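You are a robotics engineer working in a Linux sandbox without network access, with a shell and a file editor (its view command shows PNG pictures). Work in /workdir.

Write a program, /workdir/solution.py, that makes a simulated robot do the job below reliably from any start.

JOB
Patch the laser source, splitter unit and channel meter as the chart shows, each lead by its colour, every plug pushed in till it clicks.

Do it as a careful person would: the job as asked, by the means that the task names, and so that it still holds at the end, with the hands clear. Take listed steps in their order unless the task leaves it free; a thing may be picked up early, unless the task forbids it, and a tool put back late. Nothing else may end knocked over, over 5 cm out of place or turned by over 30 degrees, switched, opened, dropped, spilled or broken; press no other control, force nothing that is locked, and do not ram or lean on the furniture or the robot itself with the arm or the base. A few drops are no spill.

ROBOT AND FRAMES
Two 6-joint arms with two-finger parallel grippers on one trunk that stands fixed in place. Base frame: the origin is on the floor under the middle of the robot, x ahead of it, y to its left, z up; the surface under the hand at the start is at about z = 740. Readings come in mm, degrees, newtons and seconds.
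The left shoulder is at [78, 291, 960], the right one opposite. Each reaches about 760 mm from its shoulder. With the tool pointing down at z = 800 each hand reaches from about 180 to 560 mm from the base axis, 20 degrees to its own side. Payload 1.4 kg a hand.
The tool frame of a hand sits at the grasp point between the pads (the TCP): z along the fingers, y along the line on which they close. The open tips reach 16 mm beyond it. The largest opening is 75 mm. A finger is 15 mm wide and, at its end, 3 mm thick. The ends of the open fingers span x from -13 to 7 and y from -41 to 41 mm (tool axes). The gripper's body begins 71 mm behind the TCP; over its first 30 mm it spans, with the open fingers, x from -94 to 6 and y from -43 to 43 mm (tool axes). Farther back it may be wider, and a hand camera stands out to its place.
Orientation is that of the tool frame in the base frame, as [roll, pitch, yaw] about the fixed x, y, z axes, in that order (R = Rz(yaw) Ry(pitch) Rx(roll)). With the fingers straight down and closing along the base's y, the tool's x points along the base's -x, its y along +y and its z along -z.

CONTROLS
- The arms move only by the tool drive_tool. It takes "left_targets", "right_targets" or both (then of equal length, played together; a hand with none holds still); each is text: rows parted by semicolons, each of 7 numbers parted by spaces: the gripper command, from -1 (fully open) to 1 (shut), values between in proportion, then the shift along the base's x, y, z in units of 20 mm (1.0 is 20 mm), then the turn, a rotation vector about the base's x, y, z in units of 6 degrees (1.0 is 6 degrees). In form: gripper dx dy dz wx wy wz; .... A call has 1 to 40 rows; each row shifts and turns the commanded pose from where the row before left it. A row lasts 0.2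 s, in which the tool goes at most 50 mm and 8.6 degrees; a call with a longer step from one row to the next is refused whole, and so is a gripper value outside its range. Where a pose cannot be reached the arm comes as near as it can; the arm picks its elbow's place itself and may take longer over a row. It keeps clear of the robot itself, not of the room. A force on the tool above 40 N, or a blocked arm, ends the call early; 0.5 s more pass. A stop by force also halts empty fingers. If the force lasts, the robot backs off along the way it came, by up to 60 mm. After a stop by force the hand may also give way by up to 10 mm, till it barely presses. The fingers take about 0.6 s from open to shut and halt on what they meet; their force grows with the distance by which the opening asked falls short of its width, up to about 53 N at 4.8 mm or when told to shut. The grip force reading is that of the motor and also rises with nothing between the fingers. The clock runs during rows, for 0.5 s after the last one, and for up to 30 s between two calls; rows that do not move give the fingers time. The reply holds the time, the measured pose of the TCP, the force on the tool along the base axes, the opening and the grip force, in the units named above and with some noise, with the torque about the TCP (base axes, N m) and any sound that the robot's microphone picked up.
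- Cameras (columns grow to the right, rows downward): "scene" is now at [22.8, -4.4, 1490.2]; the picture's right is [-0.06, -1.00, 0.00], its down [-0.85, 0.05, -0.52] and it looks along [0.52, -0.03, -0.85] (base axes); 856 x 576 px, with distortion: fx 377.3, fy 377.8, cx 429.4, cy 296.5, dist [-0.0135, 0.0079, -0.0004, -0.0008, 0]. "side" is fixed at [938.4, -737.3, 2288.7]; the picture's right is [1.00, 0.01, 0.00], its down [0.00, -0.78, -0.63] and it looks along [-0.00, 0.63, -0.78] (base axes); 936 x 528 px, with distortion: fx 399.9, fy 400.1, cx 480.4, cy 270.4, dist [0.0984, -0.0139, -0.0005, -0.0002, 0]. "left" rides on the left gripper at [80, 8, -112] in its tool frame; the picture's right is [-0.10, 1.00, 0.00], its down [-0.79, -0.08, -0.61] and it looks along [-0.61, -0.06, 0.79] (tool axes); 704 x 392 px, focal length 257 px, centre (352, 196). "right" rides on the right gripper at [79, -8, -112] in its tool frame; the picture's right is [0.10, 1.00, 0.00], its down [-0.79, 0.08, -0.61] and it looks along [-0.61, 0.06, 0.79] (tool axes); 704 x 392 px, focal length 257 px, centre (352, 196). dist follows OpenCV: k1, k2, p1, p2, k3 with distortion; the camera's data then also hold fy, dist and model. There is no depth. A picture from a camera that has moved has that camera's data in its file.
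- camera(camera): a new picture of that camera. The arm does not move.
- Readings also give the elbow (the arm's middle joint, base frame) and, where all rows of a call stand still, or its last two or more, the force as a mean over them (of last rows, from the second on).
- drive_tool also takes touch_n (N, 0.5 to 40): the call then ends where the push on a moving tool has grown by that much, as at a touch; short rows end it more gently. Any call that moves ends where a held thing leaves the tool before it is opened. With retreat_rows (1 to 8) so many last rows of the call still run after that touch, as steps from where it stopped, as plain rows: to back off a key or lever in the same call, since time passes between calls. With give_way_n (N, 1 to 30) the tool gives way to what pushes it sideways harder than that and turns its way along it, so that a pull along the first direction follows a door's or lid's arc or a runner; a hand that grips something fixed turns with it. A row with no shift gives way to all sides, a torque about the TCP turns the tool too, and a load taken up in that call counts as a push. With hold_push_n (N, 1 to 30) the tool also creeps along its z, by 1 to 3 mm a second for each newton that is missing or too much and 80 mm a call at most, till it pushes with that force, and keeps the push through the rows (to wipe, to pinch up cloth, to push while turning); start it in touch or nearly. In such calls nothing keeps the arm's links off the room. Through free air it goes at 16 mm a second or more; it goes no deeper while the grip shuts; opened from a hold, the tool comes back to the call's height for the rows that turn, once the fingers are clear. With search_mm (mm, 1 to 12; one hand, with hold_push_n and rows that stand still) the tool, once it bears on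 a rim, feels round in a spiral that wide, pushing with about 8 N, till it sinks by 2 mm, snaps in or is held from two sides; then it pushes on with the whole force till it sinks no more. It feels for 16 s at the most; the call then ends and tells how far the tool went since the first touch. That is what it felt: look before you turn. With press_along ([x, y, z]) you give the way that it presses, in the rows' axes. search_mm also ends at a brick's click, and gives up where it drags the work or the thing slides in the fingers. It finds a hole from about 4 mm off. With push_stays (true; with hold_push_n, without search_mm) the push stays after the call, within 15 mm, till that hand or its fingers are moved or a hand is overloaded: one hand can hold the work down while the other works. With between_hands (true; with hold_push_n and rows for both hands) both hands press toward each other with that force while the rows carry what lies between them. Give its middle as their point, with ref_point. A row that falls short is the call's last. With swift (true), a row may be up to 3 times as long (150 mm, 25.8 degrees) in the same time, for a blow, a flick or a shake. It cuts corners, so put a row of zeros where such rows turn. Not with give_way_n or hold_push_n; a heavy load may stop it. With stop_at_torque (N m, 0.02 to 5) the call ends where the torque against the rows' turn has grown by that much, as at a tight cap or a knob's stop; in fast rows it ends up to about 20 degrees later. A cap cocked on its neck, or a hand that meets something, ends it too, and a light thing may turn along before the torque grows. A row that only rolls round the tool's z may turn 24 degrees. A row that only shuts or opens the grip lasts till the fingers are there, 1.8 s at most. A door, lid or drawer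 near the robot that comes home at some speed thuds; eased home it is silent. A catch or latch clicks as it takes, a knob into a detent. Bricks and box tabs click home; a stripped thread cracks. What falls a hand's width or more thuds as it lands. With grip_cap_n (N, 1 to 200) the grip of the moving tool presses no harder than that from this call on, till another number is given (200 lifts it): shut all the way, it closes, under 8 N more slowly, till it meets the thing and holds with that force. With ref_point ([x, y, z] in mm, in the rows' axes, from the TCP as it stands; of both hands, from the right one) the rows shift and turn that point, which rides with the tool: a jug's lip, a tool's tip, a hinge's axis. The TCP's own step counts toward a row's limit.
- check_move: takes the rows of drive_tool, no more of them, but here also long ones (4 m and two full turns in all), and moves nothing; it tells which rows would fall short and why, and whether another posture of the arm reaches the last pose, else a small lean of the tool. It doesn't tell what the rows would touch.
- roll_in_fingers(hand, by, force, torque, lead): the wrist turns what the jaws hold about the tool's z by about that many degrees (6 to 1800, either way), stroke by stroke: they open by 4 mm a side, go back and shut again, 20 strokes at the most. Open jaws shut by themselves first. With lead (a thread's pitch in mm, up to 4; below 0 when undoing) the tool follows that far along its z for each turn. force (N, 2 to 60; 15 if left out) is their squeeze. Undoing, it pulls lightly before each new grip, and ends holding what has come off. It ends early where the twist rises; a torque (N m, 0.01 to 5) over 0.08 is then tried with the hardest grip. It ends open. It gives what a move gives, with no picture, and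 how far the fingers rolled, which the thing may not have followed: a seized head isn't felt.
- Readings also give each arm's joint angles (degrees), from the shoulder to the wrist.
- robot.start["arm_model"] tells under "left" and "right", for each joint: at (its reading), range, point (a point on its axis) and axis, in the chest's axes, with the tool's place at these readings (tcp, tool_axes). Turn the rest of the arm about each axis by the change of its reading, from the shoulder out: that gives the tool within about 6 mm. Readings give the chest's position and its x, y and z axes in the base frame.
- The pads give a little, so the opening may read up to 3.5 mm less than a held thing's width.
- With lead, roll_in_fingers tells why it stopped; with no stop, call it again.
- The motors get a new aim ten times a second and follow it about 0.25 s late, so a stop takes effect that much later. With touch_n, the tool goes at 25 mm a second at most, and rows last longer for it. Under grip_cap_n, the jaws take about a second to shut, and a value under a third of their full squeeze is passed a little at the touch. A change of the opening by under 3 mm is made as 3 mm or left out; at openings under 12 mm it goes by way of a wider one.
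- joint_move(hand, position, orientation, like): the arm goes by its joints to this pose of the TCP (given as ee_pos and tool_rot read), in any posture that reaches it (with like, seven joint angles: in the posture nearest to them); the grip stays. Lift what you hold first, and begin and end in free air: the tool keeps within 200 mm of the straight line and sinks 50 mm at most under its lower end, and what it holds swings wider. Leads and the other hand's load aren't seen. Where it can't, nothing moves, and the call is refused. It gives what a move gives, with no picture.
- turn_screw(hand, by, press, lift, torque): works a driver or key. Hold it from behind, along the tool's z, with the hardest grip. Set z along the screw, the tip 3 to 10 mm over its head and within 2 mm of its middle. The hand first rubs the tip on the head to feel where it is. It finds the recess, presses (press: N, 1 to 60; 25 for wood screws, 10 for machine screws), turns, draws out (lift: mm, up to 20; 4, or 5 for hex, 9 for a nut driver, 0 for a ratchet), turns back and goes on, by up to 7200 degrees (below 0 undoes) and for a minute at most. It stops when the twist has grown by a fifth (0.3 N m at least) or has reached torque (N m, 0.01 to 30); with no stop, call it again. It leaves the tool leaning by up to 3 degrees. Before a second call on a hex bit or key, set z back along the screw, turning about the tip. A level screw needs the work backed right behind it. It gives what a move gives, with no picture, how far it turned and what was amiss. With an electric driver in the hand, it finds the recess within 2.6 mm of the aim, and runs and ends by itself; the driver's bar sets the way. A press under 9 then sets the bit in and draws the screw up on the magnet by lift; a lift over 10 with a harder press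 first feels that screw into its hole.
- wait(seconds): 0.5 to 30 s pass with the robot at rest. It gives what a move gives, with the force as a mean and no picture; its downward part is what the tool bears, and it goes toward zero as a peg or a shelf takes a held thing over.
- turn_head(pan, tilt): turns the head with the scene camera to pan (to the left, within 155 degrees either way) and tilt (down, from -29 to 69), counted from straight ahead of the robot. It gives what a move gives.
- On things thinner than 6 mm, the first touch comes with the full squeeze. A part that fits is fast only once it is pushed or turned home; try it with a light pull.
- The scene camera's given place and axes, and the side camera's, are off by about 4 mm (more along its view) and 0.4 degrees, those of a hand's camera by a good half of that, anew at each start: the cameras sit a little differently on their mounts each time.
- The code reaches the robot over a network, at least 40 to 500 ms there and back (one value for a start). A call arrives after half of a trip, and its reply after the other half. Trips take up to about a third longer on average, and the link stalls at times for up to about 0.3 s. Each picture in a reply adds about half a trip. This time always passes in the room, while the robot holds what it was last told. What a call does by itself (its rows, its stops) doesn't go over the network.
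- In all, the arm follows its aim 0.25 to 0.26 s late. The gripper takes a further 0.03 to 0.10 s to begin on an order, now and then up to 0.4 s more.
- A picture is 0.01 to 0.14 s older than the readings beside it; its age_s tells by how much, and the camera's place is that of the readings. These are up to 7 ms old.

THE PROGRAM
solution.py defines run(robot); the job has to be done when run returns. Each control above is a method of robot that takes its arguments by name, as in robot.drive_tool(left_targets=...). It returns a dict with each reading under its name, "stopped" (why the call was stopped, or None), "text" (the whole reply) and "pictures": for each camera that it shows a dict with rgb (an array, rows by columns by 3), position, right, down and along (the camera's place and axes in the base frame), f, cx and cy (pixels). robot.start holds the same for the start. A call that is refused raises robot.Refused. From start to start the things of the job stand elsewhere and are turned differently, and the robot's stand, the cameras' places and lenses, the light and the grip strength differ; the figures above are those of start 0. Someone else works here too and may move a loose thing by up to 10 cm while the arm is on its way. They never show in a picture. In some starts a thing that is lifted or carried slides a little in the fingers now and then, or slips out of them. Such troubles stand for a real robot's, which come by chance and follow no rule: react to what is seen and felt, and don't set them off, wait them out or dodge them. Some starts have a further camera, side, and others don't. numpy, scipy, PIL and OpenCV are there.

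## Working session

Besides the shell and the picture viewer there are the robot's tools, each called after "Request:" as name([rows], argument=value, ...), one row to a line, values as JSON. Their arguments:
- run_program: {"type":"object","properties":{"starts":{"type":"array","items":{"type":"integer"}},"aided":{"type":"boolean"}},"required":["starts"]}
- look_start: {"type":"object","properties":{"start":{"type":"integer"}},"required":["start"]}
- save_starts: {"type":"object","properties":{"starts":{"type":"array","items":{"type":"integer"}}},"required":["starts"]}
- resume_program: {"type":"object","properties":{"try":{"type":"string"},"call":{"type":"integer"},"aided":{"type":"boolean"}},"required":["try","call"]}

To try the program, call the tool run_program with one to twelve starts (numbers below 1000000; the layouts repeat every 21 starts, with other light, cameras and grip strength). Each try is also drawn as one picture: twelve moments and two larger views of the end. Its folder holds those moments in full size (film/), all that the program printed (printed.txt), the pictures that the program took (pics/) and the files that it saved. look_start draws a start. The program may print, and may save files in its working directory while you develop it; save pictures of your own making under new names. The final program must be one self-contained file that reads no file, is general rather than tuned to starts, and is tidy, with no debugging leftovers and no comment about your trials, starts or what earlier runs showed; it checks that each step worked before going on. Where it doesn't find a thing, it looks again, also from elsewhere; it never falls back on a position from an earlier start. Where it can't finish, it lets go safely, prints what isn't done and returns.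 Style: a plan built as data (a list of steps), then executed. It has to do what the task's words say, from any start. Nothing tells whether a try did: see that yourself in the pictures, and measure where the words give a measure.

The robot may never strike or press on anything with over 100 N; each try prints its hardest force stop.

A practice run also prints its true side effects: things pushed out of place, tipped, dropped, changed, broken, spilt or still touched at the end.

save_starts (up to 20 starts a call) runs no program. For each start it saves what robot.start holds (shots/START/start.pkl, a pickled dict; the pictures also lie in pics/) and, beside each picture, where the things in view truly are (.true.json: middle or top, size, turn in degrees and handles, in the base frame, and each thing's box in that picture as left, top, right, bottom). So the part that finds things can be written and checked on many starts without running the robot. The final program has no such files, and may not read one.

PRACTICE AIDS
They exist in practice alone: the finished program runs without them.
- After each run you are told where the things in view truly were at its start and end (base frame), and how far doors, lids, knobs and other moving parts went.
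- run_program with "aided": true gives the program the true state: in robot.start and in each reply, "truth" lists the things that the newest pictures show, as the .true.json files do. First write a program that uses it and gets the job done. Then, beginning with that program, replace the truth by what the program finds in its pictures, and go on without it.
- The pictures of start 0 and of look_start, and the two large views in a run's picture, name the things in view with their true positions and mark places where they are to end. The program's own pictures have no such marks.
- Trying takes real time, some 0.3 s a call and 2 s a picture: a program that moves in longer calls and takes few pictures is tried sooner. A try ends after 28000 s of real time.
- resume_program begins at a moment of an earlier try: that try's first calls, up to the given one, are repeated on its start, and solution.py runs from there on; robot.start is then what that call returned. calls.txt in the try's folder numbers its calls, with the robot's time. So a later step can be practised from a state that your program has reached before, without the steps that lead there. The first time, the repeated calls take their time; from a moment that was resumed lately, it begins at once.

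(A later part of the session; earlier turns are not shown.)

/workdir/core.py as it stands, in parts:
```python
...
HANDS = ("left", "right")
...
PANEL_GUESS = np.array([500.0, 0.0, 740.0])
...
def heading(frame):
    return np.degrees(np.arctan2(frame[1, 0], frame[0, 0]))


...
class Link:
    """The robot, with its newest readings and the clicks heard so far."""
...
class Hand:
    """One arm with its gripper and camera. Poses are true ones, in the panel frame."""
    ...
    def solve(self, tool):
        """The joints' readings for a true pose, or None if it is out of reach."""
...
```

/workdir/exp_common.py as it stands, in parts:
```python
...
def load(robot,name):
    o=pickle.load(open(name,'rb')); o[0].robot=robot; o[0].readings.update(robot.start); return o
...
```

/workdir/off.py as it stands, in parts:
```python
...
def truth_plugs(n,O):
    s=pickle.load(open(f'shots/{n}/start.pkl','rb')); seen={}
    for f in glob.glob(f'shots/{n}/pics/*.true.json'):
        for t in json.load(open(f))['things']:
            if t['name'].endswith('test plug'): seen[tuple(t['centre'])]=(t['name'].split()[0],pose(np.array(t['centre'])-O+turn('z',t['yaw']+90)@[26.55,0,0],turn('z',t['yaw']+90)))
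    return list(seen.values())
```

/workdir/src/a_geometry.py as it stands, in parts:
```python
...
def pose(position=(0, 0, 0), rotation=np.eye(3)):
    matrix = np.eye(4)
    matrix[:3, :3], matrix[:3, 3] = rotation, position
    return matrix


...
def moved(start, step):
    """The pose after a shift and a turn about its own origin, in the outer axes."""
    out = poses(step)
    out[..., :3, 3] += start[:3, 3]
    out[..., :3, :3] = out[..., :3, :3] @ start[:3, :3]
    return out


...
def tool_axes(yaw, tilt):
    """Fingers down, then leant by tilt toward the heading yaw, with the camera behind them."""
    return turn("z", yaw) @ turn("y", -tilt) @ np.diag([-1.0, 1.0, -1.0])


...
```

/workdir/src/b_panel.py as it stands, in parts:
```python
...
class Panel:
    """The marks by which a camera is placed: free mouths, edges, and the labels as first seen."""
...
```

```bash
cd /workdir && cat src/d_bench.py && cat solution.py exp_common.py dev.py
```

```text
# ---------------------------------------------------------------- learning an arm's errors

# Places of the TCP (y toward the arm's own side, from the middle of its stretch), yaw and tilt.
CALIBRATION_POSES = [((-130, 70, 140), 0, 38), ((-90, 140, 110), 0, 35), ((-70, 60, 75), 0, 35),
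                     ((-90, 0, 110), 0, 35), ((-150, 60, 110), -40, 25), ((-150, 10, 110), 40, 25),
                     ((-200, 50, 130), 0, 20)]


def find_panel(hand, guess):
    """Look along the bench until the row of ports shows, and take a first fix from it."""
    for x, y, z in ((-160, 60, 170), (-160, 180, 170), (-160, -60, 170), (-120, 120, 150), (-200, 0, 200)):
        hand.calibration = Calibration(hand.chain, hand.mount, guess)
        tool = pose((x, hand.side * y - 0.5 * guess[1], z), tool_axes(0, 38))
        if hand.solve(tool) is None:
            continue
        hand.go(tool)
        view = hand.look()
        sightings = find_port_row(view)
        if sightings:
            kept = fit_camera(view, sightings, *hand.calibration.expect(view.joints))
            if len(kept) >= 14:
                hand.calibration.learn(view, kept, rounds=4)
                return
    raise Trouble(f"the {hand.name} camera does not find the row of ports")


def learn_fingertips(hand, views):
    """Tie the camera's seat to the open fingers, whose tips show in all its pictures."""
    lights = [view.rgb.max(2) for view in views]
    lights += [np.max(lights, axis=0)] * 3
    view = views[0].without_pixels()
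    view.camera = hand.calibration.seat()
    sightings = []
    for point in (FINGERTIP, FINGERTIP * [1, -1, 1]):
        pixels = [pixel for pixel in (fingertip_pixel(view, light, point) for light in lights) if pixel is not None]
        if not pixels:
            raise Trouble(f"the {hand.name} camera does not show the fingertips")
        sightings += point_sightings(point, np.median(pixels, axis=0), 0.7)
    hand.calibration.finger_sightings = (view, np.array(sightings))
    hand.calibration.refit(2)


def calibrate(hand, guess):
    """Learn an arm's errors, its camera's colour cast and the look of the labels."""
    find_panel(hand, guess)
    middle = np.clip(hand.calibration.shoulder_place()[1] - hand.side * 270, -220, 100)
    views = []
    for (x, y, z), yaw, tilt in CALIBRATION_POSES:
        tool = pose((x, middle + hand.side * y, z), tool_axes(hand.side * yaw, tilt))
        if hand.solve(tool) is not None:
            hand.go(tool)
            views.append(hand.look())
            hand.calibration.refit(1)
    views = [view for view in views if view.placed]
    if len(views) < 4:
        raise Trouble(f"the {hand.name} camera shows the ports from too few places")
    learn_fingertips(hand, views)
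    for view in views:
        view.camera, covariance = hand.calibration.expect(view.joints)
        if hand.panel.locate(view, covariance) is not None:
            hand.panel.collect_labels(view, CLEAR_ROWS)
    bench = np.vstack([view.rgb[10:60, 200:500].reshape(-1, 3) for view in views])
    hand.white = np.median(bench, axis=0)


# ---------------------------------------------------------------- the chart

def read_chart(view):
    """The colour of each port, from the ten lines that leave the chart's row of ports."""
    face, pixels = view.flatten(view.rgb, (340, -50, 140), -EY, -turn("y", 25) @ EZ, (640, 220), 1.0)
    face = cv2.blur(face, (1, 5))
    paper = cv2.medianBlur(np.clip(face, 1, 255).astype(np.uint8), 15).astype(np.float32) + 1
    stripes = tints(100 * face / paper, np.ones(3))
    strongest = np.max(list(stripes.values()), axis=0) * view.holds(pixels)
    peaks = (strongest > 14) & (strongest == cv2.dilate(strongest, np.ones((1, 15))))
    names = np.array(list(stripes))[np.argmax(list(stripes.values()), axis=0)]
    readings = Counter()
    for row_names, row_peaks in zip(names, peaks):
        columns = np.nonzero(row_peaks)[0]
        for first in range(len(columns) - len(PORTS) + 1):
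            lines = columns[first:first + len(PORTS)]
            gaps = np.diff(lines) / np.median(np.diff(lines))
            spaced = np.all(gaps[[0, 5]] > 1.4) and np.all(np.abs(np.delete(gaps, [0, 5]) - 1) < 0.25)
            if spaced and set(Counter(row_names[lines]).values()) == {2}:
                readings[tuple(map(str, row_names[lines]))] += 1
    for colours, votes in readings.most_common(1):
        if votes >= 4 and votes > 0.7 * sum(readings.values()):
            return dict(zip(PORTS, colours))
    return None


# ---------------------------------------------------------------- the bench

class Bench:
    """What lies on the bench, as last seen: the loose plugs, and a map of the leads' colours."""
    CORNER = np.array([-400.0, -700.0])
    SHAPE = (520, 1400)
    UNSEEN, BARE = -1, 0

    def __init__(self, panel):
        self.panel = panel
        self.loose = {colour: [] for colour in HUES}
        self.map = np.full(self.SHAPE, self.UNSEEN, np.int8)
        cells = np.moveaxis(np.indices(self.SHAPE), 0, -1) + self.CORNER
        self.points = np.dstack([cells, np.full(self.SHAPE, 2.0)])

    def boxes(self):
        """What stands up from the bench: the units, their ports and the plugs in them."""
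        return UNITS + [[(-48, PORTS[name] - 6, -50), (0, PORTS[name] + 6, PORT_Z + 5)] for name in self.panel.filled]

    def update(self, view):
        """Take in the leads that this view shows, and give the plugs that it shows."""
        pixels = view.project(self.points).astype(np.float32)
        marks = np.zeros(view.grey.shape, np.int16)
        for number, colour in enumerate(HUES, 1):
            marks[coloured(view, colour)] = number
        marks[view.hidden] = self.UNSEEN
        seen = cv2.remap(marks, pixels[..., 0], pixels[..., 1], cv2.INTER_NEAREST, borderValue=self.UNSEEN)
        near = np.linalg.norm(self.points - view.camera[:3, 3], axis=-1) < min(480, 3 * view.camera[2, 3])
        fresh = near & (seen != self.UNSEEN)
        self.map[fresh] = seen[fresh]
        return {colour: [plug for plug, _ in lying_plugs(view, colour, self.boxes())] for colour in HUES}

    def marks_at(self, points):
        cells = np.clip(np.round(points[..., :2] - self.CORNER).astype(int), 0, np.array(self.SHAPE) - 1)
        return self.map[cells[..., 0], cells[..., 1]]
import sys; sys.path.insert(0,'/workdir')
from exp_common import *
def run(robot):
    link=Link(robot); panel=Panel(); L,R=[Hand(link,n,panel) for n in HANDS]; V=[]; TT=[]
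    R.park(); calibrate(L,PANEL_GUESS); O=L.chain.points[0]-L.calibration.shoulder_place(); P(O,L.calibration.errors,len(L.calibration.views))
    L.go(L.pose_to_see(np.array([-40,-40,260.]),(340,-50,150),105)); v=L.look(); V.append(slim(v)); P(read_chart(v))
    bench=Bench(panel)
    for h,y in((L,290),(R,-150)):
        if h is R: L.park(); calibrate(R,O); P(R.calibration.errors,len(R.calibration.views))
        for x in (420,280):
            h.go(pose(np.array([x,y,910])-O,tool_axes(0,0))); v=h.look(); V.append(slim(v)); TT+=things(link.readings)
            P({c:[(*p[:2,3].round().tolist(),round(heading(p))) for p in ps] for c,ps in bench.update(v).items()})
    panel.settle_labels(); P(list(panel.labels)); R.park()
    save(link,L,R,V,TT,O,bench.map)
import sys; sys.path.insert(0,'/workdir')
from core import *
from dev import P
import pickle
def save(link,*objs,name='state.pkl'):
    r=link.robot; link.robot=None; rd=link.readings; link.readings={k:v for k,v in rd.items() if k!='pictures'}
    pickle.dump((link,)+objs,open(name,'wb')); link.robot=r; link.readings=rd
def load(robot,name):
    o=pickle.load(open(name,'rb')); o[0].robot=robot; o[0].readings.update(robot.start); return o
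def things(r):
    t=r.get('truth',[]); return t.get('things',[]) if isinstance(t,dict) else t
def slim(v):
    w=v.without_pixels(); w.rgb=v.rgb.astype(np.uint8); w.hidden=v.hidden; return w
import sys,pickle,os,numpy as np
np.set_printoptions(precision=2,suppress=True,linewidth=200)
_f=open('dev.txt','w')
def P(*a): print(*a,file=_f,flush=True)
```

View /workdir/start0/pics/000_scene.png

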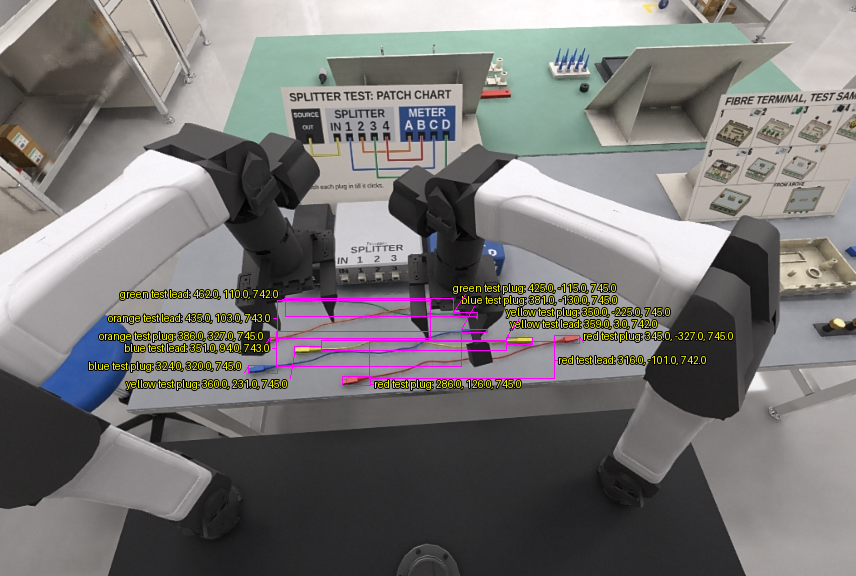

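```bash
cd /workdir && ls runs runs/016* runs/018_start0 && cat off.py mont.py && cat runs/018_start0/dev.txt && head -c 2500 shots/0/pics/000_scene.true.json
```

```text
runs:
003_start0
004_start0
005_start0
005_start1
006_start0
007_start0
008_start0
009_start0
010_start0
011_start0
012_start0
013_start0
014_start0
015_start0
016_start0
017_start0
018_start0
018_start4

runs/016_start0:
D.pkl
calls.txt
dev.txt
film
film.png
pics
printed.txt
solution.py

runs/018_start0:
calls.txt
dev.txt
film
film.png
pics
printed.txt
solution.py
state.pkl
import pickle,json,glob,os
from core import *
np.set_printoptions(precision=2,suppress=True,linewidth=200)
def pic(fn):
    p=json.load(open(fn[:-4]+'.json')); p['rgb']=cv2.imread(fn)[:,:,::-1].copy(); return p
def view(h,fn,guess=(0,20,100,50,90,0),locate=True):
    p=pic(fn); j=h.chain.inverse(picture_pose(p)@np.linalg.inv(h.calibration.mount),np.array(guess,float))[0]
    cam,cov=h.calibration.expect(j); v=View(p,cam); v.joints=j; v.sight=h.panel.locate(v,cov) if locate else None; v.placed=v.sight is not None; v.white=h.white; return v
def truth_plugs(n,O):
    s=pickle.load(open(f'shots/{n}/start.pkl','rb')); seen={}
    for f in glob.glob(f'shots/{n}/pics/*.true.json'):
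        for t in json.load(open(f))['things']:
            if t['name'].endswith('test plug'): seen[tuple(t['centre'])]=(t['name'].split()[0],pose(np.array(t['centre'])-O+turn('z',t['yaw']+90)@[26.55,0,0],turn('z',t['yaw']+90)))
    return list(seen.values())
import sys, cv2, numpy as np
def mont(files, out, cols=2, scale=1.0, crop=None):
    ims=[]
    for f in files:
        im=cv2.imread(f) if isinstance(f,str) else f
        if crop: im=im[crop[1]:crop[3],crop[0]:crop[2]]
        im=cv2.resize(im,None,fx=scale,fy=scale,interpolation=cv2.INTER_CUBIC if scale>1 else cv2.INTER_AREA)
        if isinstance(f,str): cv2.putText(im,f.split('/')[-1][:-4],(3,14),0,0.5,(255,0,255),1)
        ims.append(im)
    h=max(i.shape[0] for i in ims); w=max(i.shape[1] for i in ims)
    ims=[cv2.copyMakeBorder(i,0,h-i.shape[0],0,w-i.shape[1],0) for i in ims]
    while len(ims)%cols: ims.append(np.zeros_like(ims[0]))
    cv2.imwrite(out,np.vstack([np.hstack(ims[k:k+cols]) for k in range(0,len(ims),cols)]))
if __name__=='__main__':
    out,cols,scale,crop=sys.argv[1:5]
    mont(sys.argv[5:],out,int(cols),float(scale),None if crop=='-' else [int(x) for x in crop.split(',')])
[524.4   72.23 737.77] [-24.4  -72.23   2.23   0.14  -0.51   0.66  -0.02   0.07   0.45  -4.65  -1.27   4.76   0.    -0.01  -0.    -0.    -0.02   0.    -3.39  -1.05   3.76   0.14  -0.2   -0.01] 8
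{'OUT': 'yellow', 'IN': 'yellow', '1': 'blue', '2': 'orange', '3': 'green', '4': 'red', 'A': 'orange', 'B': 'red', 'C': 'blue', 'D': 'green'}
{'red': [], 'orange': [(-124.0, 278.0, 102)], 'yellow': [(-145.0, 181.0, 89)], 'green': [(-2.0, 286.0, 82)], 'blue': []}
{'red': [(-222.0, 75.0, 98)], 'orange': [(-125.0, 278.0, 102)], 'yellow': [(-145.0, 182.0, 89)], 'green': [(-2.0, 285.0, 81)], 'blue': [(-184.0, 272.0, 97)]}
[15.7  -5.48 -1.39 -0.14 -0.83 -0.22 -0.01  0.24  0.8  -1.71 -1.44 -0.54  0.   -0.01 -0.02 -0.04  0.01  0.   -0.89 -1.55 -0.26  0.07  0.01 -0.02] 8
{'red': [(-157.0, -428.0, -83)], 'orange': [(-18.0, -222.0, -80)], 'yellow': [(-156.0, -326.0, -91)], 'green': [(-82.0, -216.0, -94)], 'blue': [(-124.0, -231.0, -90)]}
{'red': [(-223.0, 77.0, 97), (-156.0, -428.0, -81)], 'orange': [(-19.0, -222.0, -79)], 'yellow': [(-156.0, -326.0, -91), (-145.0, 182.0, 86)], 'green': [(-84.0, -216.0, -96)], 'blue': [(-125.0, -231.0, -91)]}
[]
{"time_s": 0.0, "things": [{"name": "red test lead", "centre": [316.0, -101.0, 742.0], "corners": [[290.0, 98.0, 745.0], [290.0, 98.0, 745.0], [341.0, -299.0, 745.0], [341.0, -299.0, 745.0]], "top_z": 745.0, "box": [369, 341, 554, 378]}, {"name": "red test plug", "centre": [286.0, 126.0, 745.0], "size": [11.0, 10.0, 57.0], "yaw": 7.0, "tilt": 90, "foot_top_z": [740.0, 750.0], "box": [342, 376, 370, 385]}, {"name": "red test plug", "centre": [345.0, -327.0, 745.0], "size": [11.0, 10.0, 57.0], "yaw": -173.0, "tilt": 90, "foot_top_z": [740.0, 750.0], "box": [554, 335, 579, 343]}, {"name": "yellow test lead", "centre": [359.0, 3.0, 742.0], "corners": [[359.0, 202.0, 745.0], [351.0, -196.0, 745.0], [351.0, -196.0, 745.0], [359.0, 202.0, 745.0]], "top_z": 745.0, "box": [321, 340, 506, 350]}, {"name": "yellow test plug", "centre": [360.0, 231.0, 745.0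], "size": [11.0, 10.0, 57.0], "yaw": -1.0, "tilt": 90, "foot_top_z": [740.0, 750.0], "box": [294, 346, 321, 353]}, {"name": "yellow test plug", "centre": [350.0, -225.0, 745.0], "size": [11.0, 10.0, 57.0], "yaw": 179.0, "tilt": 90, "foot_top_z": [740.0, 750.0], "box": [506, 337, 532, 344]}, {"name": "blue test lead", "centre": [351.0, 94.0, 743.0], "corners": [[327.0, 292.0, 745.0], [327.0, 292.0, 745.0], [381.0, -101.0, 745.0], [381.0, -101.0, 745.0]], "top_z": 745.0, "box": [276, 331, 461, 366]}, {"name": "blue test plug", "centre": [324.0, 320.0, 745.0], "size": [11.0, 10.0, 57.0], "yaw": 7.0, "tilt": 90, "foot_top_z": [740.0, 750.0], "box": [248, 365, 277, 373]}, {"name": "blue test plug", "centre": [381.0, -130.0, 745.0], "size": [11.0, 10.0, 57.0], "yaw": -180.0, "tilt": 90, "foot_top_z": [740.0, 750.0], "box": [461, 329, 487, 332]}, {"name": "green test lead", "centre": [462.0, 110.0, 742.0], "corners": [[495.0, 306.0, 745.0], [427.0, -87.0, 745.0], [427.0, -87.0, 745.0], [495.0, 306.0, 745.0]], "top_z": 745.0, "box": [285, 298, 453, 316]}, {"name": "green test plug", "centre": [499.0, 335.0, 745.0], "size": [11.0, 10.0, 57.0], "yaw": -9.0, "tilt": 90, "foot_top_z": [740.0, 750.0]}, {"name": "green test plug", "centre": [425.0, -115.0, 745.0], "size": [11.0, 10.0, 57.0], "yaw": 176.0, "tilt": 90, "foot_top_z": [740.0, 750.0], "box": [453, 312, 477, 316]}, {"name": "orange test lead", "centre": [435.0, 103.0, 743.0], "corners": [[392.0, 299.0, 745.0], [392.0, 299.0, 745.0], [477.0, -93.0, 745.0], [477.0, -93.0, 745.0]], "top_z": 745.0, "box": [277, 300, 430, 338]}, {"name": "orange test plug", "centre": [386.0
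```

```bash
cd /workdir && for r in 011 014 015 016; do echo "=== $r"; cat runs/${r}_start0/solution.py; done; echo; head -60 runs/016_start0/dev.txt
```

```text
=== 011
import sys; sys.path.insert(0,'/workdir')
from exp_common import *
def run(robot):
    link=Link(robot); panel=Panel(); L,R=[Hand(link,n,panel) for n in HANDS]
    L.go(pose((-250,400,240),tool_axes(0,0))); calib(R)
    R.go(pose((-250,-400,240),tool_axes(0,0)))
    calib(L); h=L; O=np.array([505.8,75.1,740])
    plug=pose(np.array([360,231,744.9])-O+turn('z',89)@[26.55,0,0],turn('z',89)); P(plug[:3,3])
    G=pose((-26,0,9),tool_axes(0,30))
    h.gape=24; h.go(moved(plug@G,[0,0,80,0,0,0])); h.go(moved(plug@G,[0,0,25,0,0,0]))
    v=h.look(); plug,sh=fit_plug(v,tints(v.rgb,h.white)['yellow'],plug,[5,5,.3,.5,.5,8]); P(plug[:3,3],sh)
    h.go(moved(plug@G,[0,0,10,0,0,0])); settle(h,moved(plug@G,[0,0,10,0,0,0]),1.0)
    r=h.drive(h.line(moved(h.command,[0,0,-18,0,0,0]),3),touch_n=4); P(h.tool()[:3,3])
    v=h.look(); p2,sh=fit_plug(v,tints(v.rgb,h.white)['yellow'],plug,[5,5,3,.5,.5,8]); P('free',p2[:3,3],sh)
    plug,sh=fit_plug(v,tints(v.rgb,h.white)['yellow'],plug,[5,5,.1,.5,.5,8]); P(plug[:3,3],sh); G=np.linalg.inv(plug)@v.camera@np.linalg.inv(h.calibration.seat()); G=pose(G[:3,3]*[1,0,1],tool_axes(0,np.degrees(np.arcsin(G[0,2])))); P(G)
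    r=h.set_gape(0)
    h.go(moved(h.tool(),[0,0,50,0,0,0]))
    at=pose(port_point('2')+[-25,0,0])
    h.go(moved(at@G,[-60,30,20,0,0,0]),at@G); settle(h,at@G)
    v=h.look(); e=v.camera@np.linalg.inv(h.calibration.seat())@np.linalg.inv(G); p2,sh=fit_plug(v,tints(v.rgb,h.white)['yellow'],e,[3,.5,3,1,8,1]); P(v.placed,e[:3,3],gap(e,p2),sh, truth(link.readings,'yellow test plug'))
    R.go(aim(R,np.array([-120,-170,100.]),at[:3,3]+[10,0,0])); w=R.look(); p3,sh=fit_plug(w,tints(w.rgb,R.white)['yellow'],e,[3,.5,3,1,8,1]); P(w.placed,gap(e,p3),sh)
    save(link,L,R,G,v,w,e); P(h.joints(),h.chain.low,h.chain.high,h.bend(h.joints(),np.array([10,0,0.])))
=== 014
import sys; sys.path.insert(0,'/workdir')
from exp_common import *
def run(robot):
    link,L,R,G,v,w,e=load(robot,'/workdir/runs/011_start0/state.pkl'); h=L
    port=pose(port_point('2')); tr=lambda:P('      ',truth(link.readings,'yellow test plug')[0])
    for x in (-16,-12,-9,-6,-4,-2):
        T=moved(port,[x,0,0,0,0,0])@G; err=gap(h.tool(),moved(port,[(h.tool()@np.linalg.inv(G))[0,3],0,0,0,0,0])@G)
        d=0.6*err; d[0]=gap(h.tool(),T)[0]
        r=h.drive(h.line(moved(h.command,gap(h.read_pose(),h.chain.forward(h.solve(moved(h.tool(),d))))),2)); rep(h,r,G,x)
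    q=h.joints(); bias=h.chain.inverse(h.command,q)[0]-q; P('bias',bias)
    def press(x,F,y=0,z=0,**o):
        q=h.solve(moved(port,[x,y,z,0,0,0])@G); c=h.chain.forward(q+bias+h.bend(q,np.array([F,0,0.])))
        r=h.drive(h.line(c,4),**o); rep(h,r,G,f'x{x:.1f} F{F} {y:.1f} {z:.1f}'); return (h.tool()@np.linalg.inv(G))[0,3],r
    for y,z in ((0,0),(1,1),(2,2),(3,3),(4,3),(4,1),(5,0),(3,5),(0,5),(-3,4),(-4,0),(0,0)):
        x,r=press(0,2.5,y,z); R.look(False); tr()
        if x>2: break
    if x>2:
      for F in (1,2,3,5,7,9,12,15,17):
        x,r=press(x,F,0.5,0); R.look(False); tr()
        if 'click' in r['text'] or r['stopped']: break
    h.look(False)
=== 015
import sys; sys.path.insert(0,'/workdir')
from exp_common import *
def run(robot):
    link,L,R,G,v,w,e=load(robot,'/workdir/runs/011_start0/state.pkl'); h=L; h.command=h.read_pose()
    port=pose(port_point('2')); tr=lambda:P('      ',truth(link.readings,'yellow test plug')[0])
    q=h.solve(moved(port,[10,.5,0,0,0,0])@G); C=lambda F:h.chain.forward(q+h.bend(q,np.array([F,0,0.])))
    P(gap(C(0),C(10)),gap(C(0),C(20)))
    d=gap(h.read_pose(),h.chain.forward(h.solve(moved(h.tool(),[3,0,0,0,0,0]))))[:3]; d=list(map(float,d/np.linalg.norm(d)))
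    r=h.drive(h.line(C(10),6)); rep(h,r,G,'10')
    for F in (13,16,19,22,25):
        r=h.drive(h.line(C(F),4),rest=3,hold_push_n=F,press_along=d,push_stays=True); rep(h,r,G,F); P(h.joints()-q)
        if r['stopped']: break
    R.look(False); tr()
    r=h.drive([],rest=2); rep(h,r,G,'rest')
    r=h.drive(h.line(C(0),10)); rep(h,r,G,'0'); R.look(False); tr()
=== 016
import sys; sys.path.insert(0,'/workdir')
from exp_common import *
def run(robot):
    link,L,R,G,v,w,e=load(robot,'/workdir/runs/011_start0/state.pkl'); h=L; rng=np.random.default_rng(0); D=[]
    port=pose(port_point('2')); tr=lambda:truth(link.readings,'yellow test plug')[0][0]
    tip=lambda:gap(port,h.tool()@np.linalg.inv(G))
    Q=lambda s:h.solve(moved(port,[*s,0,0,0])@G)
    qc=h.chain.inverse(h.command,h.joints())[0]
    def cmd(q,F=0,sp=3):
        return h.drive(h.line(h.chain.forward(q+h.bend(h.joints(),np.array([F,0,0.]))),sp))
    def seen():
        v=h.look(False); return gap(port,v.camera@np.linalg.inv(h.calibration.seat())@np.linalg.inv(G))[:3],v
    for n in range(26):
        y,z=np.array([0.4,0])+rng.uniform(-1.3,1.3,2)
        qc=Q([-9,y,z]); cmd(qc,0,6)
        for x in (-5,-3,-1.5,0):
            qc=qc+Q([x,y,z])-Q([tip()[0],y,z])+0.5*(Q([tip()[0],y,z])-h.joints()); cmd(qc)
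        a=tip(); s0,v0=seen(); t0=tr(); cmd(qc,2.5); b=tip(); cmd(qc,5); c=tip(); s1,v1=seen(); t1=tr()
        P(n,a[:3],s0,t0,'|',b[:3],'|',c[:3],s1,t1,'IN' if s1[0]>1 else ''); D.append((v0,v1,t0,t1))
        cmd(qc,0,8)
        for F in (-2,-4,-6,-8):
            if tip()[0]<0.5: break
            cmd(qc,F,5); P('     pull',F,tip()[:3])
    for d in D: d[0].grey=d[1].grey=None; d[0].rgb=d[0].rgb.astype(np.uint8); d[1].rgb=d[1].rgb.astype(np.uint8)
    pickle.dump(D,open('D.pkl','wb'))

0 [-0.35  0.44  0.03] [-1.09 -0.09  0.31] [478.0, 75.0, 782.0] | [2.63 0.63 0.78] | [5.32 0.57 0.74] [3.35 0.03 0.12] [482.0, 75.0, 782.0] IN
     pull -2 [ 2.29 -1.63  0.13]
     pull -4 [ 1.05 -1.48 -0.6 ]
     pull -6 [-38.11   7.61 -20.91]
1 [-0.73 -0.68  0.38] [-1.61 -1.49  0.27] [477.0, 73.0, 782.0] | [ 0.03 -0.5  -0.59] | [ 0.56 -0.57 -0.32] [-1.56 -1.09 -0.8 ] [478.0, 74.0, 781.0] 
2 [-0.64  1.15  1.55] [-1.6   0.47  1.75] [477.0, 76.0, 783.0] | [-0.03  1.29  2.46] | [0.7  1.28 2.61] [-1.61  0.66  1.84] [477.0, 76.0, 784.0] 
3 [-0.56  0.31  0.66] [-1.36 -0.23  0.73] [478.0, 75.0, 782.0] | [2.22 0.85 0.7 ] | [5.42 0.66 1.02] [2.97 0.05 0.13] [482.0, 75.0, 782.0] IN
     pull -2 [ 1.87 -1.58 -0.04]
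     pull -4 [ 0.4  -1.45 -0.19]
4 [-1.2   0.83  0.99] [-1.86  0.41  0.76] [477.0, 76.0, 783.0] | [2.61 0.62 0.62] | [5.18 0.75 0.53] [2.97 0.06 0.14] [482.0, 75.0, 782.0] IN
     pull -2 [ 2.05 -0.93 -0.4 ]
     pull -4 [ 0.2  -1.55  0.14]
5 [-0.01  0.93 -0.18] [-0.69  0.03  0.1 ] [479.0, 75.0, 782.0] | [2.33 0.73 0.51] | [5.75 0.67 0.86] [3.46 0.03 0.11] [483.0, 75.0, 781.0] IN
     pull -2 [ 2.93 -0.18 -0.1 ]
     pull -4 [ 1.35 -1.47 -0.42]
     pull -6 [-30.25   7.76 -15.79]
6 [-1.22  2.26  0.59] [-1.81  1.25  0.52] [477.0, 76.0, 782.0] | [-0.12  2.27 -0.29] | [0.5  2.08 0.02] [-1.6   1.46 -0.51] [477.0, 77.0, 781.0] 
7 [-0.94  1.73 -0.02] [-1.6   1.3   0.05] [477.0, 76.0, 782.0] | [2.66 0.68 0.82] | [4.82 0.62 0.65] [2.56 0.04 0.14] [482.0, 75.0, 781.0] IN
     pull -2 [ 1.49 -1.51 -0.13]
     pull -4 [-17.55   3.38  -8.01]
8 [-0.72  0.72  1.12] [-1.57 -0.15  1.21] [478.0, 75.0, 783.0] | [2.56 0.97 0.5 ] | [4.31 0.78 1.07] [2.15 0.06 0.22] [481.0, 75.0, 782.0] IN
     pull -2 [ 1.17 -0.99 -0.11]
     pull -4 [-20.82   6.06  -9.2 ]
9 [-0.75  0.05  0.33] [-1.49 -0.84  0.67] [478.0, 74.0, 782.0] | [2.52 0.51 0.21] | [5.65 0.57 1.  ] [3.36 0.03 0.13] [482.0, 75.0, 782.0] IN
     pull -2 [ 2.3  -1.64 -0.12]
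     pull -4 [ 1.46 -2.01  0.1 ]
     pull -6 [-35.13   4.89 -17.86]
10 [-0.02  0.66  0.06] [-0.76  0.02  0.15] [478.0, 75.0, 782.0] | [2.76 0.67 0.7 ] | [5.35 0.32 0.65] [3.14 0.01 0.13] [482.0, 75.0, 782.0] IN
     pull -2 [ 2.   -1.58 -0.3 ]
     pull -4 [ 1.17 -1.63 -0.32]
     pull -6 [-30.91   2.79 -15.94]
11 [-0.41  0.11  0.49] [-1.11 -0.34  0.5 ] [478.0, 75.0, 782.0] | [2.04 0.93 0.56] | [5.14 0.7  1.16] [2.88 0.05 0.13] [482.0, 75.0, 782.0] IN
     pull -2 [ 1.72 -1.49  0.34]
     pull -4 [-1.2  -1.69 -0.38]
12 [-0.84  0.48  1.34] [-1.59  0.19  1.38] [478.0, 75.0, 783.0] | [2.31 0.66 0.29] | [4.73 0.64 0.98] [2.7  0.05 0.14] [482.0, 75.0, 782.0] IN
     pull -2 [ 1.79 -1.36 -0.04]
     pull -4 [-20.98   2.31 -10.07]
13 [-1.42  1.89  0.91] [-1.92  1.57  0.93] [477.0, 77.0, 783.0] | [0.08 2.27 1.42] | [0.51 2.15 1.16] [-1.6   1.49  0.77] [477.0, 77.0, 783.0] 
14 [-0.94  0.74  0.78] [-1.56  0.55  0.88] [478.0, 76.0, 782.0] | [2.13 0.71 0.7 ] | [5.05 0.99 0.83] [3.06 0.06 0.13] [482.0, 75.0, 781.0] IN
     pull -2 [ 1.69 -1.67 -0.19]
     pull -4 [-1.86 -1.32 -0.32]
15 [-0.65  0.41  0.43] [-1.06  0.18  0.4 ] [478.0, 75.0, 782.0] | [2.52 0.81 0.32] | [4.6  0.67 0.5 ] [2.66 0.06 0.14] [482.0, 75.0, 782.0] IN
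     pull -2 [ 1.58 -1.38 -0.19]
     pull -4 [-20.79   6.62 -11.81]
16 [-0.74 -0.79  2.37] [-1.61 -1.69  2.44] [477.0, 73.0, 784.0] | [-0.04 -0.65  2.11] | [ 0.78 -0.77  2.4 ] [-1.59 -1.37  1.9 ] [477.0, 74.0, 784.0] 
17 [-0.25 -0.3   0.09] [-0.64  0.03  0.15] [478.0, 75.0, 782.0] | [2.43 0.78 0.48] | [5.04 0.57 0.61] [2.89 0.02 0.14] [482.0, 75.0, 782.0] IN
     pull -2 [ 1.7  -1.51 -0.06]
     pull -4 [ 0.96 -1.6  -0.09]
     pull -6 [-9.53 -1.1  -3.67]
18 [-0.96  1.17 -0.3 ] [-1.61  1.14 -0.21] [477.0, 76.0, 782.0] | [ 0.07  1.78 -0.01] | [ 0.89  1.77 -0.2 ] [-1.57  1.24 -0.57] [477.0, 76.0, 781.0] 
19 [-0.57  0.67 -0.54] [-1.04  0.47 -0.23] [478.0, 76.0, 782.0] | [2.35 0.88 0.59] | [5.02 0.63 0.59] [3.   0.06 0.14] [482.0, 75.0, 782.0] IN
     pull -2 [ 2.3  -1.36 -0.08]
     pull -4 [ 0.76 -1.52 -0.33]
     pull -6 [-24.78   4.   -11.76]
20 [-0.42  1.13  0.12] [-1.08  0.5   0.3 ] [478.0, 76.0, 782.0] | [2.14 0.81 0.49] | [4.84 0.78 0.63] [2.71 0.04 0.14] [482.0, 75.0, 782.0] IN
     pull -2 [ 1.82 -1.08  0.  ]
     pull -4 [ 0.67 -1.48 -0.49]
     pull -6 [-39.55   8.79 -21.51]
21 [-0.65 -0.23 -0.11] [-1.01  0.02  0.19] [478.0, 75.0, 782.0] | [2.24 0.87 0.37] | [5.25 0.58 1.12] [3.04 0.05 0.13] [482.0, 75.0, 782.0] IN
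     pull -2 [ 2.   -1.42 -0.12]
```

```bash
cd /workdir && cat runs/014_start0/dev.txt | head -50; cat runs/015_start0/dev.txt | head -40; python3 -c "
import pickle
s=pickle.load(open('shots/0/start.pkl','rb')); print(s.keys()); print(s['text'][:1500])"
```

```text
-16 tip [-15.87   0.38   0.4    0.11  -0.18   0.2 ] F [-2.7, 1.6, -0.7] M [-0.02, -0.01, 0.02] []
-12 tip [-10.51   0.9    0.99   0.17  -0.13  -0.21] F [1.9, -2.5, 0.0] M [0.02, -0.02, 0.02] []
-9 tip [-10.12   0.07   0.48  -0.07   0.11  -0.16] F [-2.5, 2.5, 0.4] M [0.01, -0.05, -0.01] []
-6 tip [-5.75 -0.25 -0.69 -0.15  0.11 -0.12] F [-3.1, 1.5, 0.2] M [-0.01, -0.06, 0.03] []
-4 tip [-4.62  0.18  0.2  -0.25  0.01 -0.06] F [-1.1, 0.9, 0.2] M [0.02, -0.03, 0.01] []
-2 tip [-2.39 -0.06 -1.03  0.12  0.18  0.13] F [-3.1, 1.8, 0.0] M [0.04, -0.09, 0.05] []
bias [ 0.08  0.23 -0.74  0.69 -0.11 -0.02]
x0.0 F2.5 0.0 0.0 tip [-0.16 -0.7   0.56  0.13  0.17  0.03] F [-3.9, 1.8, 0.0] M [0.02, 0.0, -0.02] []
       ([478.0, 74.0, 782.0], -90.0, 90)
x0.0 F2.5 1.0 1.0 tip [-0.06 -0.63  0.78  0.05  0.18 -0.02] F [-2.5, -0.9, -1.2] M [0.03, 0.05, -0.06] []
       ([478.0, 74.0, 782.0], -90.0, 90)
x0.0 F2.5 2.0 2.0 tip [-0.06 -0.62  0.73 -0.03  0.29  0.03] F [-1.8, -0.4, -0.1] M [0.04, 0.01, -0.03] []
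       ([478.0, 74.0, 782.0], -90.0, 90)
x0.0 F2.5 3.0 3.0 tip [ 0.04 -0.48  1.05 -0.21  0.2  -0.07] F [0.7, -1.4, -0.5] M [0.0, 0.05, -0.01] []
       ([478.0, 74.0, 782.0], -90.0, 90)
x0.0 F2.5 4.0 3.0 tip [-0.06 -0.31  0.67 -0.29  0.21 -0.12] F [-1.2, -2.0, 0.4] M [-0.01, 0.02, -0.04] []
       ([478.0, 74.0, 782.0], -90.0, 90)
x0.0 F2.5 4.0 1.0 tip [-0.07 -0.34  0.2  -0.38  0.22 -0.17] F [-2.0, -1.7, -0.2] M [-0.01, 0.01, -0.03] []
       ([478.0, 74.0, 782.0], -90.0, 90)
x0.0 F2.5 5.0 0.0 tip [-0.07 -0.34  0.2  -0.38  0.22 -0.17] F [-2.3, -0.5, 0.3] M [-0.03, 0.01, 0.01] []
       ([478.0, 74.0, 782.0], -90.0, 90)
x0.0 F2.5 3.0 5.0 tip [ 0.03 -0.34  0.4  -0.38  0.21 -0.17] F [-2.1, 0.0, -1.0] M [-0.02, 0.03, 0.02] []
       ([478.0, 74.0, 782.0], -90.0, 90)
x0.0 F2.5 0.0 5.0 tip [0.68 0.04 0.96 0.03 0.08 0.08] F [1.6, -1.7, -2.3] M [0.01, 0.13, -0.04] []
       ([479.0, 75.0, 782.0], -90.0, 90)
x0.0 F2.5 -3.0 4.0 tip [ 1.19 -0.39  0.42  0.11  0.08  0.23] F [-3.1, 1.5, -2.9] M [0.0, 0.09, -0.07] []
       ([479.0, 75.0, 782.0], -90.0, 90)
x0.0 F2.5 -4.0 0.0 tip [ 1.5  -0.69  0.49  0.1  -0.02  0.24] F [-2.1, 0.9, -0.5] M [-0.06, 0.07, -0.03] []
       ([480.0, 75.0, 782.0], -90.0, 90)
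x0.0 F2.5 0.0 0.0 tip [ 2.53  0.7   0.4   0.1  -0.02  0.34] F [-1.1, -0.3, -0.5] M [0.02, 0.04, 0.02] []
       ([480.0, 75.0, 782.0], -90.0, 90)
x2.5 F1 0.5 0.0 tip [ 2.43  0.71  0.28  0.19 -0.15  0.09] F [-1.1, 0.4, 0.4] M [0.02, 0.01, -0.02] []
       ([480.0, 75.0, 782.0], -90.0, 91)
x2.4 F2 0.5 0.0 tip [2.92 0.71 0.44 0.22 0.05 0.08] F [-2.3, 0.8, 0.7] M [0.02, -0.01, 0.02] []
       ([480.0, 75.0, 782.0], -90.0, 90)
x2.9 F3 0.5 0.0 tip [3.32 0.62 0.34 0.22 0.05 0.08] F [-4.7, 1.1, -0.7] M [-0.03, 0.01, 0.01] []
       ([481.0, 75.0, 782.0], -90.0, 90)
x3.3 F5 0.5 0.0 tip [ 5.87  0.39  0.43  0.03 -0.14 -0.01] F [-5.9, 0.5, 0.1] M [-0.04, 0.0, 0.02] []
       ([483.0, 75.0, 782.0], -90.0, 90)
x5.9 F7 0.5 0.0 tip [ 7.51  0.52  0.75 -0.05 -0.13  0.04] F [-8.7, 0.9, -1.2] M [-0.02, 0.09, 0.0] []
       ([484.0, 75.0, 782.0], -90.0, 90)
x7.5 F9 0.5 0.0 tip [ 9.74  0.41  0.33 -0.05 -0.24 -0.06] F [-13.1, 3.4, 0.7] M [-0.08, 0.05, -0.05] []
       ([485.0, 75.0, 782.0], -91.0, 90)
x9.7 F12 0.5 0.0 tip [13.66  0.33  1.25 -0.36 -0.61  0.2 ] F [-12.8, 1.0, -1.0] M [0.03, 0.13, -0.02] ['heard: snap']
       ([488.0, 75.0, 782.0], -90.0, 90)
x13.7 F15 0.5 0.0 tip [10.38  0.87  0.11 -0.36  0.79 -0.03] F [0.2, 0.1, -1.5] M [0.03, 0.07, -0.02] ['stops so far: 1', 'stopped in row 7 (left hand): the arm was blocked; the commanded pose is now the measured one']
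       ([488.0, 75.0, 782.0], -90.0, 90)
[ 64.62  -5.42  39.53  -3.98 -14.7    3.73] [121.01  -3.1   93.21  -8.01 -29.22   8.35]
10 tip [13.34  0.42  1.07 -0.69 -0.37  0.29] F [-8.4, 0.8, 1.0] M [-0.04, 0.19, 0.09] ['stops so far: 1']
13 tip [14.98  0.03  1.27  0.16  0.85  0.36] F [-16.6, 2.1, 1.3] M [-0.04, -0.06, 0.1] ['stops so far: 1']
[-0.31  1.37 -3.26  2.75 -0.23  0.17]
16 tip [15.94  0.23  1.33  0.33  1.42  0.3 ] F [-19.9, 1.4, 1.8] M [-0.06, -0.06, 0.13] ['stops so far: 1']
[-0.45  1.92 -4.55  4.04 -0.44  0.04]
19 tip [10.35  0.7   0.16  0.18  3.35  0.26] F [-3.2, 0.8, -2.9] M [-0.08, -0.19, -0.04] ['stops so far: 2', 'stopped in row 9 (left hand): the arm was blocked; the commanded pose is now the measured one']
[-0.58  2.13 -5.41  6.37 -1.48  0.33]
       ([488.0, 75.0, 783.0], -90.0, 87)
rest tip [10.25  0.14  0.23  0.18  3.25  0.16] F [-3.1, 1.6, -0.8] M [-0.07, -0.22, -0.03] ['stops so far: 2']
0 tip [10.   -0.21  0.59  0.02  0.35 -0.07] F [1.2, -0.6, 3.1] M [0.0, 0.03, 0.0] ['stops so far: 2']
       ([488.0, 75.0, 782.0], -90.0, 90)
dict_keys(['stopped', 'text', 'time', 'left_ee_pos', 'left_tool_rot', 'left_ft_force', 'left_moment', 'left_opening', 'left_finger_force', 'left_joint angles', 'left_elbow', 'right_ee_pos', 'right_tool_rot', 'right_ft_force', 'right_moment', 'right_opening', 'right_finger_force', 'right_joint angles', 'right_elbow', 'chest position', 'chest axes', 'head pan, tilt', 'pictures', 'arm_model'])
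time: 0.0
left_ee_pos: [286.8, 165.4, 1017.2]
left_tool_rot: [179.7, -1.2, 179.6]
left_ft_force: [-0.4, 0.0, -0.6]
left_moment: [-0.02, -0.01, 0.0]
left_opening: 75.0
left_finger_force: 0.0
left_joint angles: [26.4, 8.3, 0.0, 87.5, 85.5, 89.8, 26.0]
left_elbow: [112.0, 274.0, 1220.9]
right_ee_pos: [265.1, -61.5, 989.1]
right_tool_rot: [179.8, -0.1, -179.7]
right_ft_force: [1.0, -0.3, 0.1]
right_moment: [-0.02, 0.03, 0.01]
right_opening: 75.0
right_finger_force: 0.1
right_joint angles: [43.7, 16.0, 0.0, 84.2, 79.7, 89.7, 43.4]
right_elbow: [126.9, -235.8, 1214.1]
chest position: [-0.2, 0.2, 959.8]
chest axes: [[1.0, 0.0, 0.0], [0.0, 1.0, 0.0], [0.0, 0.0, 1.0]]
head pan, tilt: [-3.7, 58.6]
```

```bash
cd /workdir && cat > t_reach.py <<'EOF'
from off import *
class Fake:
    def __init__(s,n): s.start=pickle.load(open(f'shots/{n}/start.pkl','rb'))
def G(t): r=np.radians(t); return pose((-20.3-8*np.sin(r)-2*np.cos(r),0,16*np.cos(r)+6*np.sin(r)-4.9),tool_axes(0,t))
for n in range(21):
    link=Link(Fake(n)); H=[Hand(link,h,Panel()) for h in HANDS]
    if n==0:
        print(H[0].chain.low,H[0].chain.high)
        for h in H:
          for x in (430,470,510,550):
            print(h.name,x,[y for y in range(-400,451,50) if h.solve(pose(np.array([x,y,781.5])-PANEL_GUESS)@G(35)) is not None])
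    out=[]
    for c,p in sorted(truth_plugs(n,PANEL_GUESS),key=lambda e:-e[1][1,3]):
        s=''
        for h in H:
            k=sum(h.solve(p@G(t)) is not None and h.solve(moved(p@G(t),[0,0,60,0,0,0])) is not None for t in (25,30,35,40))
            s+=h.name[0].upper()+str(k) if k else ''
        out.append(f'{c[0]}{p[0,3]+500:.0f},{p[1,3]:.0f},{heading(p):.0f}:{s or "NONE"}')
    print(n,' '.join(out))
EOF
time python3 t_reach.py
```

```text
[-148.  -88.    2.  -88.    2. -118.] [173. 118. 175.  88. 178. 118.]
left 430 [-150, -100, -50, 0, 50, 100, 150, 200, 250, 300, 350, 400, 450]
left 470 [-150, -100, -50, 0, 50, 100, 150, 200, 250, 300, 350, 400, 450]
left 510 [-100, -50, 0, 50, 100, 150, 200, 250, 300, 350, 400, 450]
left 550 [-50, 0, 50, 100, 150, 200, 250, 300, 350, 400, 450]
right 430 [-400, -350, -300, -250, -200, -150, -100, -50, 0, 50, 100, 150]
right 470 [-400, -350, -300, -250, -200, -150, -100, -50, 0, 50, 100, 150]
right 510 [-400, -350, -300, -250, -200, -150, -100, -50, 0, 50, 100]
right 550 [-400, -350, -300, -250, -200, -150, -100, -50, 0, 50]
0 g503,361,81:L4 o380,353,102:L3 b321,346,97:L3 y360,258,89:L2R2 r283,152,97:R4 g423,-141,-94:L4 o487,-147,-80:L3R2 b381,-157,-90:L4 y350,-252,-91:L3R1 r348,-353,-83:R4
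1 b317,354,99:L3 o428,337,97:L4 y356,336,90:L4 g494,219,89:L2 r313,217,91:R4 b396,-149,-81:L4 o493,-167,-86:L1R1 y359,-173,-90:L4 g423,-275,-96:R1 r324,-294,-89:L1R3
2 y382,390,92:L4 o458,362,90:L4 b362,296,90:L3 r320,206,91:R4 g483,192,87:L1 y401,-120,-88:L4 o452,-148,-93:L3 b360,-216,-90:L4 r327,-305,-89:L1R3 g460,-318,-93:R4
3 o417,314,88:L4 y361,264,88:L2R2 r283,243,93:R4 g407,235,88:L2R2 b406,143,96:R4 o401,-189,-90:L4 y345,-247,-92:L3 r312,-268,-87:L3R2 g387,-273,-92:R2 b476,-361,-81:R4
4 g465,502,86:L4 y297,423,84:L4 o366,419,95:L4 b423,288,91:L3 r265,251,104:R4 g426,-5,-92:L4 y242,-84,-96:L4 o412,-88,-85:L4 b450,-220,-87:L1R2 r389,-244,-76:L2R4
5 g525,380,86:L4 y387,364,84:L4 o497,208,95:NONE r289,194,91:R4 b423,184,67:L4R4 g487,-127,-95:L2 y336,-143,-96:L4 o496,-302,-92:R4 r300,-317,-89:L1R3 b418,-317,-85:R4
6 o348,352,100:L3 b287,281,91:L1R3 r248,244,88:R4 y299,188,85:R4 g445,185,86:L1R2 o437,-151,-80:L4R1 b294,-223,-93:L4 r233,-267,-92:L4 y264,-316,-94:L2R2 g412,-323,-94:R4
7 b306,394,101:L4 g384,383,101:L4 y461,342,79:L4 r286,296,89:L2R2 o513,187,86:L2 b399,-105,-82:L4 g480,-117,-81:L4 y343,-152,-101:L4 r280,-215,-91:L4 o479,-321,-94:R4
8 g414,411,90:L4 y363,338,88:L4 o445,325,91:L4 b505,207,80:L4 r336,156,85:R4 g417,-100,-90:L4 y344,-173,-92:L4 o453,-186,-90:L2 b416,-296,-100:R1 r292,-351,-95:R4
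9 g363,388,89:L4 y289,352,84:L4 b342,296,87:L4R1 o410,220,85:L2R2 r284,156,97:R4 g358,-123,-91:L4 y235,-154,-96:L4 b325,-215,-92:L4 o370,-288,-95:R2 r343,-350,-83:R4
10 g384,395,112:L2 o458,301,81:L4 y309,204,82:R4 r240,174,99:R4 b439,142,93:R4 g434,-104,-86:L4 o383,-193,-96:L4 y241,-301,-98:L3 r318,-329,-81:R4 b490,-365,-84:R4
11 g510,385,79:L4 y313,375,95:L4 b393,254,87:L2R1 o510,218,91:L1 r281,170,102:R4 g414,-116,-101:L4 y355,-132,-85:L4 b300,-224,-139:NONE o522,-293,-89:R4 r391,-327,-81:R4
12 y365,469,87:L4 g474,442,90:L4 b445,437,84:L4 r292,248,96:R4 o467,242,85:L4 y336,-41,-93:L4 g474,-69,-90:L4 b395,-70,-96:L4 r347,-259,-84:L3R3 o427,-266,-95:R1
13 y388,409,91:L4 g498,396,90:L4 b378,286,89:L3 o470,285,92:L4 r303,252,92:R4 y397,-102,-89:L4 g499,-115,-90:L2 b372,-225,-91:L3 o487,-226,-88:R3 r320,-259,-88:L3R1
14 g464,434,77:L4 r345,411,80:L4 y276,264,90:R4 b335,261,95:R2 o445,209,87:L1R1 g317,-51,-124:L4 r260,-91,-98:L4 y290,-229,-88:L4 b378,-247,-85:L2R2 o419,-301,-93:R3
15 r410,394,100:L4 y333,340,93:L4 g387,296,109:NONE o494,262,91:L3 b373,191,92:R4 r493,-108,-81:L4 y359,-170,-87:L4 g420,-208,-90:L2 o502,-249,-89:R3 b394,-320,-88:R4
16 b412,433,97:L4 y374,396,89:L4 r297,367,91:L4 g434,300,77:L4 o470,229,92:L1 b491,-70,-83:L4 y366,-115,-91:L4 r303,-144,-89:L4 g403,-208,-93:L3 o487,-282,-88:R4
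17 g492,512,80:L4 y322,509,94:L4 o527,443,85:L4 r280,307,97:L1R1 b386,280,99:NONE g402,10,-98:L4 y355,1,-86:L4 o480,-64,-95:L4 r338,-199,-83:L4 b472,-222,-80:R4
18 y346,353,85:L4 g436,341,89:L4 b332,276,88:L2R2 o401,252,97:NONE r282,194,91:R4 y311,-155,-94:L4 g431,-170,-90:L3 b331,-234,-90:L4 o461,-254,-83:R4 r293,-317,-89:L1R3
19 g423,480,96:L4 y301,429,95:L4 r325,331,85:L4 b385,322,85:L4 o461,276,97:L1 g479,-26,-84:L4 y343,-78,-85:L4 r278,-176,-95:L4 b342,-185,-95:L4 o519,-230,-83:R4
20 y316,315,93:L3R1 g402,283,91:L3 b364,252,92:R2 o511,207,93:NONE r299,184,93:R4 y342,-195,-87:L4 g410,-228,-89:L2R1 b380,-259,-88:L2R2 o533,-303,-85:R4 r323,-326,-87:R4
real	0m14.238s
user	0m14.241s
sys	0m0.108s
```

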